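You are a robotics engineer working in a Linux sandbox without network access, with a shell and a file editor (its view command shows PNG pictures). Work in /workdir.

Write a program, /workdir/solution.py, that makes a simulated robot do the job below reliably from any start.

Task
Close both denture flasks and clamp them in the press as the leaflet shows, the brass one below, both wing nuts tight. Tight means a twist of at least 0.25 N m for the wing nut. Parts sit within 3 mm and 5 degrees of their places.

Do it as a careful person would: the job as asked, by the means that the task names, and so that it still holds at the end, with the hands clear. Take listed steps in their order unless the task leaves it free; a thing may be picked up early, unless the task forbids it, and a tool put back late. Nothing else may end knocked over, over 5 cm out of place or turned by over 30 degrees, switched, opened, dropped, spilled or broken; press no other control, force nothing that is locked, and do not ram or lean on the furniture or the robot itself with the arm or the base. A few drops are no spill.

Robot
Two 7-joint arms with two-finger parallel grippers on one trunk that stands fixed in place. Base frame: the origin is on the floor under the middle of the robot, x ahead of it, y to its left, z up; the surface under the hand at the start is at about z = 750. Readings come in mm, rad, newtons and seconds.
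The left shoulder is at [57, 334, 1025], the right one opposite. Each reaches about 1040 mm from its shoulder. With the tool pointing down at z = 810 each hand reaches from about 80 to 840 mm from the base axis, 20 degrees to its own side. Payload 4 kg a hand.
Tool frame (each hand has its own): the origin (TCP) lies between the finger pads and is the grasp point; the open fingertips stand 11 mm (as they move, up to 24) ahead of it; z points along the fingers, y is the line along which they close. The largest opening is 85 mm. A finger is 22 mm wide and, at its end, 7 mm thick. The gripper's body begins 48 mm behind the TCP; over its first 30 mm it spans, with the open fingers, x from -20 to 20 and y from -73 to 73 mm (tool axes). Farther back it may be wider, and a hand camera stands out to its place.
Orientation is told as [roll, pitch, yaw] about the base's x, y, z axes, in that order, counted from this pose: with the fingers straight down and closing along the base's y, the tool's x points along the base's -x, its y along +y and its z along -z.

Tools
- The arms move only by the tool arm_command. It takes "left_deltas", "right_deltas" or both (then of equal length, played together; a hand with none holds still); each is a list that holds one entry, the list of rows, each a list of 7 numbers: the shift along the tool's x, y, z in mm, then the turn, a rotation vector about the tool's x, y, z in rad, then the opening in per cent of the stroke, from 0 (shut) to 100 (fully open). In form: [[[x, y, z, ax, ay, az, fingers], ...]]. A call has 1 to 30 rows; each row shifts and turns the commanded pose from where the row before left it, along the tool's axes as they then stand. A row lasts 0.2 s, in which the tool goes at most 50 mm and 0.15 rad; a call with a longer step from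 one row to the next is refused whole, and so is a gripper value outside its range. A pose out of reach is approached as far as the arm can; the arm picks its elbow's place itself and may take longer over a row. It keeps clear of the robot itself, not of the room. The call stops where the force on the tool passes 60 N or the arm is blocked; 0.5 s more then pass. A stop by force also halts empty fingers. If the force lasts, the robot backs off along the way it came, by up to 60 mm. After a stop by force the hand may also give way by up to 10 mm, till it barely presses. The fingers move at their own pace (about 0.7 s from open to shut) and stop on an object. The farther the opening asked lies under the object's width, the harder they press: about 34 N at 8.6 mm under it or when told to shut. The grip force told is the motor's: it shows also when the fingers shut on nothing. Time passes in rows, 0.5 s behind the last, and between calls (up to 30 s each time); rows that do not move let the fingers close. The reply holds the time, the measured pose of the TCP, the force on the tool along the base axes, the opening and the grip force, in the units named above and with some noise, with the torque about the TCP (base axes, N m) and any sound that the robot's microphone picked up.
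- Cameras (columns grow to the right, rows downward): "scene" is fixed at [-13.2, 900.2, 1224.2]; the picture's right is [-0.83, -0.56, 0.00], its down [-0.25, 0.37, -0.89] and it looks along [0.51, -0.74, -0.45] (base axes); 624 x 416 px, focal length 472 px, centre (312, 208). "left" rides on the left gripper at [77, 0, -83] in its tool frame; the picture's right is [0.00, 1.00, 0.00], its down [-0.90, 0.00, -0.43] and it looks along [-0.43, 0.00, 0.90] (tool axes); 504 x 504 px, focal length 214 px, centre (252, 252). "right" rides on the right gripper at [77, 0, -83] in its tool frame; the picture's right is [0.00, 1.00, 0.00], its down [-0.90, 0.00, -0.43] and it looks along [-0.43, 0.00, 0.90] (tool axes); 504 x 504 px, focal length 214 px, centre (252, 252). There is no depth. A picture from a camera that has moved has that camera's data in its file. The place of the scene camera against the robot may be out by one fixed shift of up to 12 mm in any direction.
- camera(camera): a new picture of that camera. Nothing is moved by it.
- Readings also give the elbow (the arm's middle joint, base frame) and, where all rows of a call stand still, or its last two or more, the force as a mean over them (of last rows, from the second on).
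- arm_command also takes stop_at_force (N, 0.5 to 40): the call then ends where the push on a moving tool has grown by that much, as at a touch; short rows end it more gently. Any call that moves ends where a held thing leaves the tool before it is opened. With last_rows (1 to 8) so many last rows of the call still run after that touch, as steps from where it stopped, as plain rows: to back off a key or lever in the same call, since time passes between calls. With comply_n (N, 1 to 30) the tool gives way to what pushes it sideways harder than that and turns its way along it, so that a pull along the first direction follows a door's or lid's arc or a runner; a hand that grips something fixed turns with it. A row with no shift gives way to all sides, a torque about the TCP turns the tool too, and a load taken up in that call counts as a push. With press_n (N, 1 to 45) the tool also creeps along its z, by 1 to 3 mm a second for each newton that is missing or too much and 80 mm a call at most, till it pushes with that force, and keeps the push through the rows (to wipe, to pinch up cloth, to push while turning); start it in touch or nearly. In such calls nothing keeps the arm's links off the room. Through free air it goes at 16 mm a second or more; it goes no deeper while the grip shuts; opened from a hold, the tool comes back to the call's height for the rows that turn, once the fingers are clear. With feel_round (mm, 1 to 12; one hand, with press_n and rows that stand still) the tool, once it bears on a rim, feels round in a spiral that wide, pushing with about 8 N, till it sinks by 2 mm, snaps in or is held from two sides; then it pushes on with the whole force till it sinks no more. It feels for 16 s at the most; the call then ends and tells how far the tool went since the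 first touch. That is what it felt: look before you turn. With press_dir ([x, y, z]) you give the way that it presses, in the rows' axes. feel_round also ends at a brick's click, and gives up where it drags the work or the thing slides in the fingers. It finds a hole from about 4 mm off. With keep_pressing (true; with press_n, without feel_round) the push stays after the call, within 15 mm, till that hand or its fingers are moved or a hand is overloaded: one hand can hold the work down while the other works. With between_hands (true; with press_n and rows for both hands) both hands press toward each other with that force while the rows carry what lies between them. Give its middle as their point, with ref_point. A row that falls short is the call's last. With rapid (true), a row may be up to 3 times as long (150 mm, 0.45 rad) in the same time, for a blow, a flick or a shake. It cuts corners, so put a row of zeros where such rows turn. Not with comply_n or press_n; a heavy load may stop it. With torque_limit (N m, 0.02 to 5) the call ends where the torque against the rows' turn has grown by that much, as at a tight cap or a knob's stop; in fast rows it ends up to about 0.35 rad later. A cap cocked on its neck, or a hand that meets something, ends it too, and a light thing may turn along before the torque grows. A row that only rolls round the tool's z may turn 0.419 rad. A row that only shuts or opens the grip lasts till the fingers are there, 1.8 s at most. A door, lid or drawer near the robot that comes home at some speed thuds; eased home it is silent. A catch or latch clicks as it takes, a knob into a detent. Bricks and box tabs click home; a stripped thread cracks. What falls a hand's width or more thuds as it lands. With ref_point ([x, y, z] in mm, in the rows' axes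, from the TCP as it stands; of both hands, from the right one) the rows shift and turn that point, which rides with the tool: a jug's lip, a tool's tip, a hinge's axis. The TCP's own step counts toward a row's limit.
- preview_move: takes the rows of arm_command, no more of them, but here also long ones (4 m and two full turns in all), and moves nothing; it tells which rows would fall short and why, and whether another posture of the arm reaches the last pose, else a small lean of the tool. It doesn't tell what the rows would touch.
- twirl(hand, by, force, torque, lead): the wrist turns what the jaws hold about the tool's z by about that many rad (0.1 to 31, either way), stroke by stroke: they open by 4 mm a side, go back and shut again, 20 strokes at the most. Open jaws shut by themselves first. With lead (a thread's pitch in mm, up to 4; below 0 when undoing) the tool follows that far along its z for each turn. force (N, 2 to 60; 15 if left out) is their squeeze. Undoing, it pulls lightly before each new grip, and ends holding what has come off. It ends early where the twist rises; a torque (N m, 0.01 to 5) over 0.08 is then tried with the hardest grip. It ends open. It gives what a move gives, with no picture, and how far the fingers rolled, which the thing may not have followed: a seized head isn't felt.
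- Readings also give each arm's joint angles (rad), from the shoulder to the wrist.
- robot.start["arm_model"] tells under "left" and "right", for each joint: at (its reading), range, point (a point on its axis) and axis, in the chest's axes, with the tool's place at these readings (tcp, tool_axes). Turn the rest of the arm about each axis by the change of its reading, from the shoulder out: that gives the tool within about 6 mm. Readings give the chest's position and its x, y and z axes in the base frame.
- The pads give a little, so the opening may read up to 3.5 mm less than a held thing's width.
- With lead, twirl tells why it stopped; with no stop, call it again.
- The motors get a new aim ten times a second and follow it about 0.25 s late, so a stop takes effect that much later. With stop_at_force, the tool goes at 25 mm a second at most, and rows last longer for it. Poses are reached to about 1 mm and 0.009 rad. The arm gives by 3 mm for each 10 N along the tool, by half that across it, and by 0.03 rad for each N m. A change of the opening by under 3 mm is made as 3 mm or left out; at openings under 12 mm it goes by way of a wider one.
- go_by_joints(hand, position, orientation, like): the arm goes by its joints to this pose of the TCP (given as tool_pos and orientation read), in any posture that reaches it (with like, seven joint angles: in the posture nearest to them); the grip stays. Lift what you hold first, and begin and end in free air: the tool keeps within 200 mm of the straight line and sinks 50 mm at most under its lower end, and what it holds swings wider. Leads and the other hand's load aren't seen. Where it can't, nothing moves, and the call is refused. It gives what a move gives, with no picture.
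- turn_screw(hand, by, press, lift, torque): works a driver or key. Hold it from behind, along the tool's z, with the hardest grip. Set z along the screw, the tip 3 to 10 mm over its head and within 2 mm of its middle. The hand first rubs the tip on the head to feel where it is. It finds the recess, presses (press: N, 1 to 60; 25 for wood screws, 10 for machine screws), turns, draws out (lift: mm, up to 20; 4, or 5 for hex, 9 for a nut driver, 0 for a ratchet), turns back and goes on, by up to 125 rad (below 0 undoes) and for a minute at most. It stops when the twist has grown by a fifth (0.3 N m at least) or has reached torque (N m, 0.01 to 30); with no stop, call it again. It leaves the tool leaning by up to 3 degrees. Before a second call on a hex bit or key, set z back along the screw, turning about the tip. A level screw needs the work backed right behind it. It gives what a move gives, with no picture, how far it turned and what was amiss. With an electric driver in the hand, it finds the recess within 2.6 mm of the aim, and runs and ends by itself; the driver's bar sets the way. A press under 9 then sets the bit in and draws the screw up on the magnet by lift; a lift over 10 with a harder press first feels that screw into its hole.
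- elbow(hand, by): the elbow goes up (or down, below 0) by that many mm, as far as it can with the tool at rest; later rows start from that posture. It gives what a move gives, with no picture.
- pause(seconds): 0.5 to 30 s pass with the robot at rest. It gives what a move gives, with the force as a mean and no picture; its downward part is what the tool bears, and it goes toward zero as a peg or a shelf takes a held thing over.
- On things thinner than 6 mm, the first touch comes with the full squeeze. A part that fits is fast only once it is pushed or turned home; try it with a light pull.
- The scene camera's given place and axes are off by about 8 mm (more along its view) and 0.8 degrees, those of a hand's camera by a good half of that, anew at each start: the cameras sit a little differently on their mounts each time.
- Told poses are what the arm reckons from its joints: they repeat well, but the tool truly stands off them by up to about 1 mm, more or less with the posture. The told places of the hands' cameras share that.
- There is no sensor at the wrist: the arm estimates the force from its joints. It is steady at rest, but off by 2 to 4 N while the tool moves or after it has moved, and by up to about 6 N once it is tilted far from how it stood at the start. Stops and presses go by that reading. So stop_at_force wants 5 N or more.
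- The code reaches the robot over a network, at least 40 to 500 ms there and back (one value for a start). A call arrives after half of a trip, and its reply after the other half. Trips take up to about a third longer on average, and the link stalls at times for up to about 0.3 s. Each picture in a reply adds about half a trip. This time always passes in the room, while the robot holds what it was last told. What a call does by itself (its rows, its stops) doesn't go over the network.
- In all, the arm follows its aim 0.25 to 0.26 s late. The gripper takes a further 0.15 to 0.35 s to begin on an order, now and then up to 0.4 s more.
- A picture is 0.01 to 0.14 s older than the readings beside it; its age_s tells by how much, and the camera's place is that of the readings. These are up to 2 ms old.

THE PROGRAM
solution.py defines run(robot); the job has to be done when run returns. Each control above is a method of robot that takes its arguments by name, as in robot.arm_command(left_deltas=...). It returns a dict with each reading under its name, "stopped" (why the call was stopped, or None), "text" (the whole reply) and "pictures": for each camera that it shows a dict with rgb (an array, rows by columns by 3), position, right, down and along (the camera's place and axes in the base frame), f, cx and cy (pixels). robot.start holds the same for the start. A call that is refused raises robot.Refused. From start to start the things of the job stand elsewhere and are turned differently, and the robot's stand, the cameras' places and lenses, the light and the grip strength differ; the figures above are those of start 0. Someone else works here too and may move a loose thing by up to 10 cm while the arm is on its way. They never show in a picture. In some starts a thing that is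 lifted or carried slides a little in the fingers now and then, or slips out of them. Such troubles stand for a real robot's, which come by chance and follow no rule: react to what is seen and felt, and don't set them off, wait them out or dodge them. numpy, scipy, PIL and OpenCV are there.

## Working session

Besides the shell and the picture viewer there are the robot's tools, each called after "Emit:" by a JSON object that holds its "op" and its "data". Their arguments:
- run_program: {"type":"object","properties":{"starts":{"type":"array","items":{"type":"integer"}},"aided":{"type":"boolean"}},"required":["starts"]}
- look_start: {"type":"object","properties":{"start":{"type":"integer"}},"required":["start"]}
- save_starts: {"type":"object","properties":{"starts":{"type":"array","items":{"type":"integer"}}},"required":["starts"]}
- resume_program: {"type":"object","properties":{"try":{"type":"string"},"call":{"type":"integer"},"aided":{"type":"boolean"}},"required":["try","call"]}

Start 0 reads:
time_s: 0.0
left_tool_pos: [468.3, 275.4, 1050.2]
left_orientation: [0.0, 0.0, 0.0]
left_wrist_force: [0.0, 0.0, 0.0]
left_moment: [0.0, 0.0, 0.0]
left_finger_gap: 85.1
left_gripper_force: 0.1
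left_joint angles: [-0.607, 0.463, -1.127, 1.524, 0.419, 1.422, 2.599]
left_elbow: [204.9, 441.0, 1404.0]
right_tool_pos: [446.2, -112.0, 1057.5]
right_orientation: [0.0, -0.004, 0.0]
right_wrist_force: [0.0, 0.0, 0.0]
right_moment: [0.0, 0.0, 0.0]
right_finger_gap: 85.1
right_gripper_force: 0.1
right_joint angles: [0.133, 0.377, -0.562, 1.415, 0.202, 1.403, 2.445]
right_elbow: [210.9, -315.9, 1416.9]
chest position: [0.1, -0.0, 1024.7]
chest axes: [[1.0, 0.0, 0.0], [0.0, 1.0, 0.0], [0.0, 0.0, 1.0]]
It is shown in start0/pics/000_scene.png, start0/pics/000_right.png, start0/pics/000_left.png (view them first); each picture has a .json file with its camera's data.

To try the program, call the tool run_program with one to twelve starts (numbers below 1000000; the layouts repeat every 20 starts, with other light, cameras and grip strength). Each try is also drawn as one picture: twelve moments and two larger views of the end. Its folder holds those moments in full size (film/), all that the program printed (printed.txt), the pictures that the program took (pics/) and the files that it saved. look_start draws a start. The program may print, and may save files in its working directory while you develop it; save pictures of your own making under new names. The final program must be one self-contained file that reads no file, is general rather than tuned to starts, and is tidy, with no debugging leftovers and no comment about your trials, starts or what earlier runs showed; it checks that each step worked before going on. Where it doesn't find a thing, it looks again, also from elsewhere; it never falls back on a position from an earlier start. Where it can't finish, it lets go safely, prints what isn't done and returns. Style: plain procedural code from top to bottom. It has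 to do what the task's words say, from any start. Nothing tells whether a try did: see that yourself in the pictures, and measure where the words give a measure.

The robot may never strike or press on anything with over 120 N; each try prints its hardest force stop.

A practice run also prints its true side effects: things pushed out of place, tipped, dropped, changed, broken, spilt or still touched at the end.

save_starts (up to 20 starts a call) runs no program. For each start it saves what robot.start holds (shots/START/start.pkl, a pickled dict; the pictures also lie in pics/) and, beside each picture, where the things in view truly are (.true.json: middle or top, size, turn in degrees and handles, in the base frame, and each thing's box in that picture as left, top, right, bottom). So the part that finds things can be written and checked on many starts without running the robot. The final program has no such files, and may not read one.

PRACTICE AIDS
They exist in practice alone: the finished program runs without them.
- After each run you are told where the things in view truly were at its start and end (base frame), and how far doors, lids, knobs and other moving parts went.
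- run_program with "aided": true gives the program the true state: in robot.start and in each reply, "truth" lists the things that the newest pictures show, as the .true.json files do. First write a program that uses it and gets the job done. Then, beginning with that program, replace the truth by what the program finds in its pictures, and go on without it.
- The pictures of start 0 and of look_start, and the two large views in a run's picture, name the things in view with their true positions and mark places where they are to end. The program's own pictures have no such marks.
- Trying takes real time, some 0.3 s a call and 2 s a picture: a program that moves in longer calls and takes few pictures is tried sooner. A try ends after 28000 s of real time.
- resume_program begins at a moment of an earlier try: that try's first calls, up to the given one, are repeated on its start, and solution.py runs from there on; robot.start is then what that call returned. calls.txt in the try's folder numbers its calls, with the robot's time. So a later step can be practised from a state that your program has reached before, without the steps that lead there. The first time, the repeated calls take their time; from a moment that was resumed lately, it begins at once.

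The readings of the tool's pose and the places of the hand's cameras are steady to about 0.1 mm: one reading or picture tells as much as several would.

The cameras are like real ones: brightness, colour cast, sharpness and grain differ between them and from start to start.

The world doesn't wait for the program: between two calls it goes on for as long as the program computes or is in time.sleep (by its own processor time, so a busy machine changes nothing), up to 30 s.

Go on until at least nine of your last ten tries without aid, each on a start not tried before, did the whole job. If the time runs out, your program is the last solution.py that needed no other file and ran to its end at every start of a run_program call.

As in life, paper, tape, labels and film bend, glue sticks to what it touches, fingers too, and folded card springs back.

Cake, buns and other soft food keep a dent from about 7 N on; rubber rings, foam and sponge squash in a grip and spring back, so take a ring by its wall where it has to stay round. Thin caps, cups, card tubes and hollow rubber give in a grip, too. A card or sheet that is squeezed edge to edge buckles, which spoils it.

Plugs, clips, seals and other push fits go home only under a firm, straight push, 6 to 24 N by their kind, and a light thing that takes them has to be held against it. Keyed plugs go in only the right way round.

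```bash
cd /workdir; ls -laR . | head -50; cat start0/pics/*.json; nproc; free -g; python3 -c "import cv2, scipy, numpy; print(cv2.__version__, scipy.__version__, numpy.__version__)"
```

```text
.:
total 16
drwxr-xr-x  4 agent agent 4096 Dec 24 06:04 .
drwxr-xr-x 22 root  root  4096 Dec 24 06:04 ..
drwxr-xr-x  2 agent agent 4096 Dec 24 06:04 pics
drwxr-xr-x  3 agent agent 4096 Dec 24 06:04 start0

./pics:
total 8
drwxr-xr-x 2 agent agent 4096 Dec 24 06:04 .
drwxr-xr-x 4 agent agent 4096 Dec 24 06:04 ..

./start0:
total 12
drwxr-xr-x 3 agent agent 4096 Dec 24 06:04 .
drwxr-xr-x 4 agent agent 4096 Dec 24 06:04 ..
drwxr-xr-x 2 agent agent 4096 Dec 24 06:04 pics

./start0/pics:
total 1208
drwxr-xr-x 2 agent agent   4096 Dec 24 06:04 .
drwxr-xr-x 3 agent agent   4096 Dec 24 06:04 ..
-rw-r--r-- 1 agent agent    190 Jan  1  1970 000_left.json
-rw-r--r-- 1 agent agent 414016 Jan  1  1970 000_left.png
-rw-r--r-- 1 agent agent    194 Jan  1  1970 000_right.json
-rw-r--r-- 1 agent agent 374553 Jan  1  1970 000_right.png
-rw-r--r-- 1 agent agent    195 Jan  1  1970 000_scene.json
-rw-r--r-- 1 agent agent 419071 Jan  1  1970 000_scene.png
{"position": [391.1, 276.1, 1134.4], "right": [0.0003, 1.0, 0.0002], "down": [0.9027, -0.0003, 0.4304], "along": [0.4304, 0.0, -0.9027], "f": 213.8, "cx": 252.0, "cy": 252.0, "age_s": 0.092}{"position": [368.6, -112.1, 1141.3], "right": [0.0002, 1.0, 0.0017], "down": [0.9013, -0.0008, 0.4333], "along": [0.4333, 0.0014, -0.9013], "f": 213.8, "cx": 252.0, "cy": 252.0, "age_s": 0.096}{"position": [-13.2, 900.2, 1224.2], "right": [-0.8251, -0.5649, 0.0], "down": [-0.2527, 0.369, -0.8944], "along": [0.5053, -0.738, -0.4473], "f": 471.8, "cx": 312.0, "cy": 208.0, "age_s": 0.091}2
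               total        used        free      shared  buff/cache   available
Mem:               3           0           3           0           0           3
Swap:              0           0           0
4.12.0 1.16.1 2.3.5
```

View /workdir/start0/pics/000_scene.png

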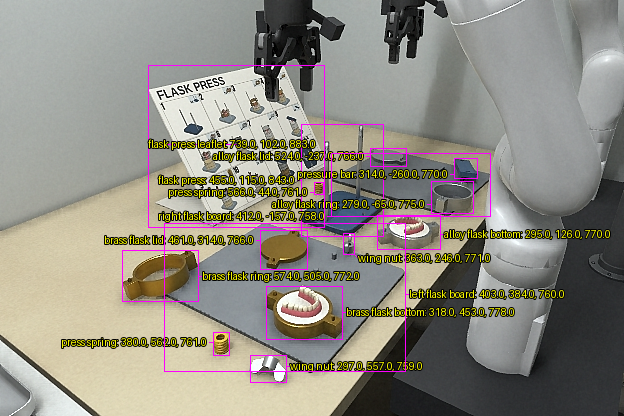

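View /workdir/start0/pics/000_right.png

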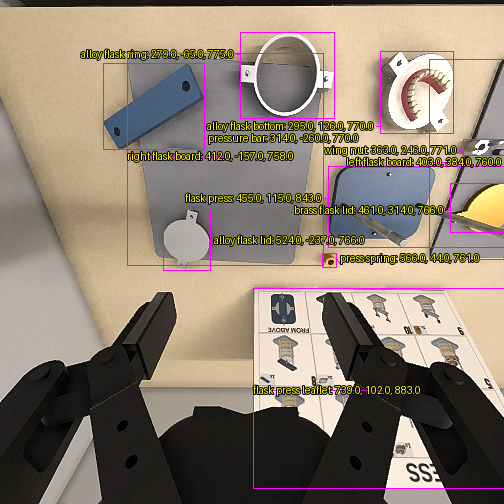

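View /workdir/start0/pics/000_left.png

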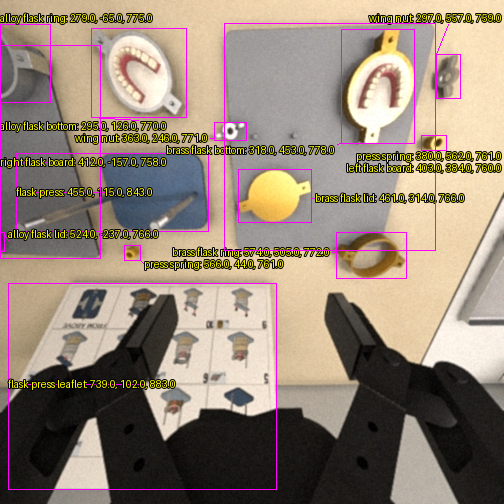

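Emit:
{"op": "save_starts", "data": {"starts": [0,1,2,3,4,5,6,7,8,9,10,11,12,13,14,15,16,17,18,19]}}

```text
shots/0: start.pkl, pics/000_scene.true.json, pics/000_right.true.json, pics/000_left.true.json
shots/1: start.pkl, pics/000_scene.true.json, pics/000_right.true.json, pics/000_left.true.json
shots/2: start.pkl, pics/000_scene.true.json, pics/000_right.true.json, pics/000_left.true.json
shots/3: start.pkl, pics/000_scene.true.json, pics/000_right.true.json, pics/000_left.true.json
shots/4: start.pkl, pics/000_scene.true.json, pics/000_right.true.json, pics/000_left.true.json
shots/5: start.pkl, pics/000_scene.true.json, pics/000_right.true.json, pics/000_left.true.json
shots/6: start.pkl, pics/000_scene.true.json, pics/000_right.true.json, pics/000_left.true.json
shots/7: start.pkl, pics/000_scene.true.json, pics/000_right.true.json, pics/000_left.true.json
shots/8: start.pkl, pics/000_scene.true.json, pics/000_right.true.json, pics/000_left.true.json
shots/9: start.pkl, pics/000_scene.true.json, pics/000_right.true.json, pics/000_left.true.json
shots/10: start.pkl, pics/000_scene.true.json, pics/000_right.true.json, pics/000_left.true.json
shots/11: start.pkl, pics/000_scene.true.json, pics/000_right.true.json, pics/000_left.true.json
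shots/12: start.pkl, pics/000_scene.true.json, pics/000_right.true.json, pics/000_left.true.json
shots/13: start.pkl, pics/000_scene.true.json, pics/000_right.true.json, pics/000_left.true.json
shots/14: start.pkl, pics/000_scene.true.json, pics/000_right.true.json, pics/000_left.true.json
shots/15: start.pkl, pics/000_scene.true.json, pics/000_right.true.json, pics/000_left.true.json
shots/16: start.pkl, pics/000_scene.true.json, pics/000_right.true.json, pics/000_left.true.json
shots/17: start.pkl, pics/000_scene.true.json, pics/000_right.true.json, pics/000_left.true.json
shots/18: start.pkl, pics/000_scene.true.json, pics/000_right.true.json, pics/000_left.true.json
shots/19: start.pkl, pics/000_scene.true.json, pics/000_right.true.json, pics/000_left.true.json
```

```bash
cd /workdir; ls -R shots/0; for f in shots/0/pics/*.true.json; do echo $f; cat $f; echo; done; python3 -c "
import pickle
s=pickle.load(open('shots/0/start.pkl','rb'))
for k,v in s.items():
    if k=='pictures':
        for c,p in v.items(): print(c,{a:(b if a!='rgb' else b.shape) for a,b in p.items()})
    else: print(k,v)
"
```

```text
shots/0:
pics
start.pkl

shots/0/pics:
000_left.json
000_left.png
000_left.true.json
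000_right.json
000_right.png
000_right.true.json
000_scene.json
000_scene.png
000_scene.true.json
shots/0/pics/000_left.true.json
{"time_s": 0.0, "things": [{"name": "flask press", "centre": [455.0, 115.0, 843.0], "size": [164.0, 128.0, 186.0], "yaw": -90.0, "tilt": 0, "foot_top_z": [750.0, 936.0], "box": [16, 153, 208, 231]}, {"name": "brass flask bottom", "centre": [318.0, 453.0, 778.0], "size": [88.0, 124.0, 40.0], "yaw": -89.0, "tilt": 0, "foot_top_z": [758.0, 798.0], "box": [341, 29, 414, 143]}, {"name": "brass flask ring", "centre": [574.0, 505.0, 772.0], "size": [88.0, 124.0, 34.0], "yaw": -12.0, "tilt": 7, "foot_top_z": [747.0, 798.0], "box": [336, 232, 406, 278]}, {"name": "brass flask lid", "centre": [461.0, 314.0, 766.0], "size": [88.0, 124.0, 16.0], "yaw": 17.0, "tilt": 0, "foot_top_z": [758.0, 774.0], "box": [238, 169, 311, 222]}, {"name": "alloy flask bottom", "centre": [295.0, 126.0, 770.0], "size": [88.0, 124.0, 40.0], "yaw": -40.0, "tilt": 0, "foot_top_z": [750.0, 791.0], "box": [91, 28, 186, 117]}, {"name": "alloy flask ring", "centre": [279.0, -65.0, 775.0], "size": [88.0, 124.0, 34.0], "yaw": -4.0, "tilt": 0, "foot_top_z": [758.0, 792.0], "box": [0, 24, 50, 102]}, {"name": "alloy flask lid", "centre": [524.0, -237.0, 766.0], "size": [88.0, 124.0, 16.0], "yaw": -108.0, "tilt": 0, "foot_top_z": [758.0, 774.0], "box": [0, 232, 4, 251]}, {"name": "pressure bar", "centre": [314.0, -260.0, 770.0], "size": [160.0, 40.0, 12.0], "yaw": 114.0, "tilt": 10, "foot_top_z": [750.0, 789.0]}, {"name": "press spring", "centre": [380.0, 562.0, 761.0], "size": [21.0, 21.0, 22.0], "yaw": 32.0, "tilt": 0, "foot_top_z": [750.0, 772.0], "box": [421, 135, 446, 150]}, {"name": "press spring", "centre": [566.0, 44.0, 761.0], "size": [21.0, 21.0, 22.0], "yaw": 133.0, "tilt": 0,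 "foot_top_z": [750.0, 772.0], "box": [124, 245, 140, 260]}, {"name": "wing nut", "centre": [297.0, 557.0, 759.0], "size": [49.0, 21.0, 26.0], "yaw": 12.0, "tilt": 124, "foot_top_z": [743.0, 775.0], "box": [436, 54, 460, 98]}, {"name": "wing nut", "centre": [363.0, 246.0, 771.0], "size": [49.0, 21.0, 26.0], "yaw": -69.0, "tilt": 0, "foot_top_z": [758.0, 784.0], "box": [214, 122, 246, 140]}, {"name": "right flask board", "centre": [412.0, -157.0, 758.0], "size": [280.0, 320.0, 16.0], "yaw": -94.0, "tilt": 0, "foot_top_z": [750.0, 766.0], "box": [0, 45, 100, 258]}, {"name": "left flask board", "centre": [403.0, 384.0, 760.0], "size": [280.0, 320.0, 20.0], "yaw": -89.0, "tilt": 0, "foot_top_z": [750.0, 770.0], "box": [224, 23, 435, 250]}, {"name": "flask press leaflet", "centre": [739.0, 102.0, 883.0], "size": [420.0, 193.0, 265.0], "yaw": -91.0, "tilt": 0, "foot_top_z": [750.0, 1015.0], "box": [8, 283, 276, 489]}]}
shots/0/pics/000_right.true.json
{"time_s": 0.0, "things": [{"name": "flask press", "centre": [455.0, 115.0, 843.0], "size": [164.0, 128.0, 186.0], "yaw": -90.0, "tilt": 0, "foot_top_z": [750.0, 936.0], "box": [328, 166, 504, 247]}, {"name": "brass flask bottom", "centre": [318.0, 453.0, 778.0], "size": [88.0, 124.0, 40.0], "yaw": -89.0, "tilt": 0, "foot_top_z": [758.0, 798.0]}, {"name": "brass flask ring", "centre": [574.0, 505.0, 772.0], "size": [88.0, 124.0, 34.0], "yaw": -12.0, "tilt": 7, "foot_top_z": [747.0, 798.0]}, {"name": "brass flask lid", "centre": [461.0, 314.0, 766.0], "size": [88.0, 124.0, 16.0], "yaw": 17.0, "tilt": 0, "foot_top_z": [758.0, 774.0], "box": [450, 183, 504, 232]}, {"name": "alloy flask bottom", "centre": [295.0, 126.0, 770.0], "size": [88.0, 124.0, 40.0], "yaw": -40.0, "tilt": 0, "foot_top_z": [750.0, 791.0], "box": [380, 51, 453, 133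]}, {"name": "alloy flask ring", "centre": [279.0, -65.0, 775.0], "size": [88.0, 124.0, 34.0], "yaw": -4.0, "tilt": 0, "foot_top_z": [758.0, 792.0], "box": [240, 32, 334, 118]}, {"name": "alloy flask lid", "centre": [524.0, -237.0, 766.0], "size": [88.0, 124.0, 16.0], "yaw": -108.0, "tilt": 0, "foot_top_z": [758.0, 774.0], "box": [163, 209, 210, 270]}, {"name": "pressure bar", "centre": [314.0, -260.0, 770.0], "size": [160.0, 40.0, 12.0], "yaw": 114.0, "tilt": 10, "foot_top_z": [750.0, 789.0], "box": [103, 63, 204, 149]}, {"name": "press spring", "centre": [380.0, 562.0, 761.0], "size": [21.0, 21.0, 22.0], "yaw": 32.0, "tilt": 0, "foot_top_z": [750.0, 772.0]}, {"name": "press spring", "centre": [566.0, 44.0, 761.0], "size": [21.0, 21.0, 22.0], "yaw": 133.0, "tilt": 0, "foot_top_z": [750.0, 772.0], "box": [322, 253, 336, 267]}, {"name": "wing nut", "centre": [297.0, 557.0, 759.0], "size": [49.0, 21.0, 26.0], "yaw": 12.0, "tilt": 124, "foot_top_z": [743.0, 775.0]}, {"name": "wing nut", "centre": [363.0, 246.0, 771.0], "size": [49.0, 21.0, 26.0], "yaw": -69.0, "tilt": 0, "foot_top_z": [758.0, 784.0], "box": [463, 139, 504, 155]}, {"name": "right flask board", "centre": [412.0, -157.0, 758.0], "size": [280.0, 320.0, 16.0], "yaw": -94.0, "tilt": 0, "foot_top_z": [750.0, 766.0], "box": [127, 53, 323, 265]}, {"name": "left flask board", "centre": [403.0, 384.0, 760.0], "size": [280.0, 320.0, 20.0], "yaw": -89.0, "tilt": 0, "foot_top_z": [750.0, 770.0], "box": [429, 59, 504, 259]}, {"name": "flask press leaflet", "centre": [739.0, 102.0, 883.0], "size": [420.0, 193.0, 265.0], "yaw": -91.0, "tilt": 0, "foot_top_z": [750.0, 1015.0], "box": [253, 288, 504, 488]}]}
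shots/0/pics/000_scene.true.json
{"time_s": 0.0, "things": [{"name": "flask press", "centre": [455.0, 115.0, 843.0], "size": [164.0, 128.0, 186.0], "yaw": -90.0, "tilt": 0, "foot_top_z": [750.0, 936.0], "box": [301, 124, 383, 236]}, {"name": "brass flask bottom", "centre": [318.0, 453.0, 778.0], "size": [88.0, 124.0, 40.0], "yaw": -89.0, "tilt": 0, "foot_top_z": [758.0, 798.0], "box": [266, 286, 342, 339]}, {"name": "brass flask ring", "centre": [574.0, 505.0, 772.0], "size": [88.0, 124.0, 34.0], "yaw": -12.0, "tilt": 7, "foot_top_z": [747.0, 798.0], "box": [122, 250, 198, 301]}, {"name": "brass flask lid", "centre": [461.0, 314.0, 766.0], "size": [88.0, 124.0, 16.0], "yaw": 17.0, "tilt": 0, "foot_top_z": [758.0, 774.0], "box": [260, 230, 307, 269]}, {"name": "alloy flask bottom", "centre": [295.0, 126.0, 770.0], "size": [88.0, 124.0, 40.0], "yaw": -40.0, "tilt": 0, "foot_top_z": [750.0, 791.0], "box": [377, 215, 440, 249]}, {"name": "alloy flask ring", "centre": [279.0, -65.0, 775.0], "size": [88.0, 124.0, 34.0], "yaw": -4.0, "tilt": 0, "foot_top_z": [758.0, 792.0], "box": [431, 181, 473, 213]}, {"name": "alloy flask lid", "centre": [524.0, -237.0, 766.0], "size": [88.0, 124.0, 16.0], "yaw": -108.0, "tilt": 0, "foot_top_z": [758.0, 774.0], "box": [370, 148, 406, 166]}, {"name": "pressure bar", "centre": [314.0, -260.0, 770.0], "size": [160.0, 40.0, 12.0], "yaw": 114.0, "tilt": 10, "foot_top_z": [750.0, 789.0], "box": [454, 158, 477, 178]}, {"name": "press spring", "centre": [380.0, 562.0, 761.0], "size": [21.0, 21.0, 22.0], "yaw": 32.0, "tilt": 0, "foot_top_z": [750.0, 772.0], "box": [213, 332, 229, 355]}, {"name": "press spring", "centre": [566.0, 44.0, 761.0], "size": [21.0, 21.0, 22.0], "yaw": 133.0, "tilt": 0, "foot_top_z": [750.0, 772.0], "box": [314, 182, 323, 194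]}, {"name": "wing nut", "centre": [297.0, 557.0, 759.0], "size": [49.0, 21.0, 26.0], "yaw": 12.0, "tilt": 124, "foot_top_z": [743.0, 775.0], "box": [250, 355, 286, 382]}, {"name": "wing nut", "centre": [363.0, 246.0, 771.0], "size": [49.0, 21.0, 26.0], "yaw": -69.0, "tilt": 0, "foot_top_z": [758.0, 784.0], "box": [343, 233, 354, 254]}, {"name": "right flask board", "centre": [412.0, -157.0, 758.0], "size": [280.0, 320.0, 16.0], "yaw": -94.0, "tilt": 0, "foot_top_z": [750.0, 766.0], "box": [331, 153, 490, 216]}, {"name": "left flask board", "centre": [403.0, 384.0, 760.0], "size": [280.0, 320.0, 20.0], "yaw": -89.0, "tilt": 0, "foot_top_z": [750.0, 770.0], "box": [164, 223, 405, 371]}, {"name": "flask press leaflet", "centre": [739.0, 102.0, 883.0], "size": [420.0, 193.0, 265.0], "yaw": -91.0, "tilt": 0, "foot_top_z": [750.0, 1015.0], "box": [148, 65, 324, 227]}]}
stopped None
text time_s: 0.0
left_tool_pos: [468.3, 275.4, 1050.2]
left_orientation: [0.0, 0.0, 0.0]
left_wrist_force: [0.0, 0.0, 0.0]
left_moment: [0.0, 0.0, 0.0]
left_finger_gap: 85.1
left_gripper_force: 0.1
left_joint angles: [-0.607, 0.463, -1.127, 1.524, 0.419, 1.422, 2.599]
left_elbow: [204.9, 441.0, 1404.0]
right_tool_pos: [446.2, -112.0, 1057.5]
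right_orientation: [0.0, -0.004, 0.0]
right_wrist_force: [0.0, 0.0, 0.0]
right_moment: [0.0, 0.0, 0.0]
right_finger_gap: 85.1
right_gripper_force: 0.1
right_joint angles: [0.133, 0.377, -0.562, 1.415, 0.202, 1.403, 2.445]
right_elbow: [210.9, -315.9, 1416.9]
chest position: [0.1, -0.0, 1024.7]
chest axes: [[1.0, 0.0, 0.0], [0.0, 1.0, 0.0], [0.0, 0.0, 1.0]]
time_s 0.0
left_tool_pos [468.3, 275.4, 1050.2]
left_orientation [0.0, 0.0, 0.0]
left_wrist_force [0.0, 0.0, 0.0]
left_moment [0.0, 0.0, 0.0]
left_finger_gap 85.1
left_gripper_force 0.1
left_joint angles [-0.607, 0.463, -1.127, 1.524, 0.419, 1.422, 2.599]
left_elbow [204.9, 441.0, 1404.0]
right_tool_pos [446.2, -112.0, 1057.5]
right_orientation [0.0, -0.004, 0.0]
right_wrist_force [0.0, 0.0, 0.0]
right_moment [0.0, 0.0, 0.0]
right_finger_gap 85.1
right_gripper_force 0.1
right_joint angles [0.133, 0.377, -0.562, 1.415, 0.202, 1.403, 2.445]
right_elbow [210.9, -315.9, 1416.9]
chest position [0.1, -0.0, 1024.7]
chest axes [[1.0, 0.0, 0.0], [0.0, 1.0, 0.0], [0.0, 0.0, 1.0]]
scene {'position': array([ -13.2,  900.2, 1224.2]), 'right': array([-0.8251, -0.5649,  0.    ]), 'down': array([-0.2527,  0.369 , -0.8944]), 'along': array([ 0.5053, -0.738 , -0.4473]), 'f': 471.8, 'cx': 312.0, 'cy': 208.0, 'age_s': 0.091, 'rgb': (416, 624, 3)}
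right {'position': array([ 368.6, -112.1, 1141.3]), 'right': array([2.0e-04, 1.0e+00, 1.7e-03]), 'down': array([ 9.013e-01, -8.000e-04,  4.333e-01]), 'along': array([ 0.4333,  0.0014, -0.9013]), 'f': 213.8, 'cx': 252.0, 'cy': 252.0, 'age_s': 0.096, 'rgb': (504, 504, 3)}
left {'position': array([ 391.1,  276.1, 1134.4]), 'right': array([3.e-04, 1.e+00, 2.e-04]), 'down': array([ 9.027e-01, -3.000e-04,  4.304e-01]), 'along': array([ 0.4304,  0.    , -0.9027]), 'f': 213.8, 'cx': 252.0, 'cy': 252.0, 'age_s': 0.092, 'rgb': (504, 504, 3)}
arm_model {'left': {'at': [-0.60685, 0.46216, -1.12731, 1.52297, 0.4194, 1.42157, 2.59949], 'range': [[-3.05433, 3.05433], [-2.19911, 2.19911], [-3.05433, 3.05433], [0.03491, 2.53073], [-3.05433, 3.05433], [-2.04204, 2.04204], [-3.05433, 3.05433]], 'point': [[60.0, 330.0, -128.4], [56.9, 334.4, 0.0], [130.4, 393.2, 188.3], [204.8, 441.5, 379.2], [378.7, 330.0, 350.8], [468.3, 275.8, 335.1], [468.2, 275.6, 167.6]], 'axis': [[0.0, 0.0, -1.0], [-0.5704, 0.8214, 0.0], [0.3663, 0.2543, 0.8951], [0.4194, 0.8135, -0.4028], [0.8472, -0.5102, -0.1484], [0.5159, 0.8567, -0.0002], [0.0001, -0.0003, -1.0]], 'slides': [False, False, False, False, False, False, False], 'tcp': [468.2, 275.5, 25.6], 'tool_axes': [[-1.0, 0.0, -0.0001], [0.0, 1.0, -0.0003], [0.0001, -0.0003, -1.0]]}, 'right': {'at': [0.13247, 0.37769, -0.56269, 1.41511, 0.20228, 1.40324, 2.44521], 'range': [[-3.05433, 3.05433], [-2.19911, 2.19911], [-3.05433, 3.05433], [0.03491, 2.53073], [-3.05433, 3.05433], [-2.04204, 2.04204], [-3.05433, 3.05433]], 'point': [[60.0, -330.0, -128.4], [60.7, -335.3, 0.0], [138.4, -331.4, 195.6], [211.5, -316.2, 392.4], [365.4, -179.5, 359.4], [445.5, -112.3, 342.1], [445.9, -112.1, 174.6]], 'axis': [[0.0, 0.0, 1.0], [-0.1321, 0.9912, 0.0], [-0.3655, -0.0487, -0.9295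], [-0.6033, 0.7729, 0.1967], [-0.7569, -0.6326, 0.164], [-0.6414, 0.7672, -0.0014], [-0.0031, -0.0007, 1.0]], 'slides': [False, False, False, False, False, False, False], 'tcp': [446.3, -112.0, 32.6], 'tool_axes': [[-1.0, 0.0001, -0.0031], [0.0001, 1.0, 0.0007], [0.0031, 0.0007, -1.0]]}}
```

```bash
cd /workdir; mkdir -p view; python3 -c "
from PIL import Image
im=Image.open('shots/0/pics/000_scene.png'); im.resize((1248*1,832*1),Image.LANCZOS).save('view/s0.png')
im.crop((140,55,340,235)).resize((1200,1080),Image.BICUBIC).save('view/s0l.png')
im=Image.open('shots/0/pics/000_right.png'); im.resize((1008,1008),Image.LANCZOS).save('view/r0.png')
"
```

```text
(no output)
```

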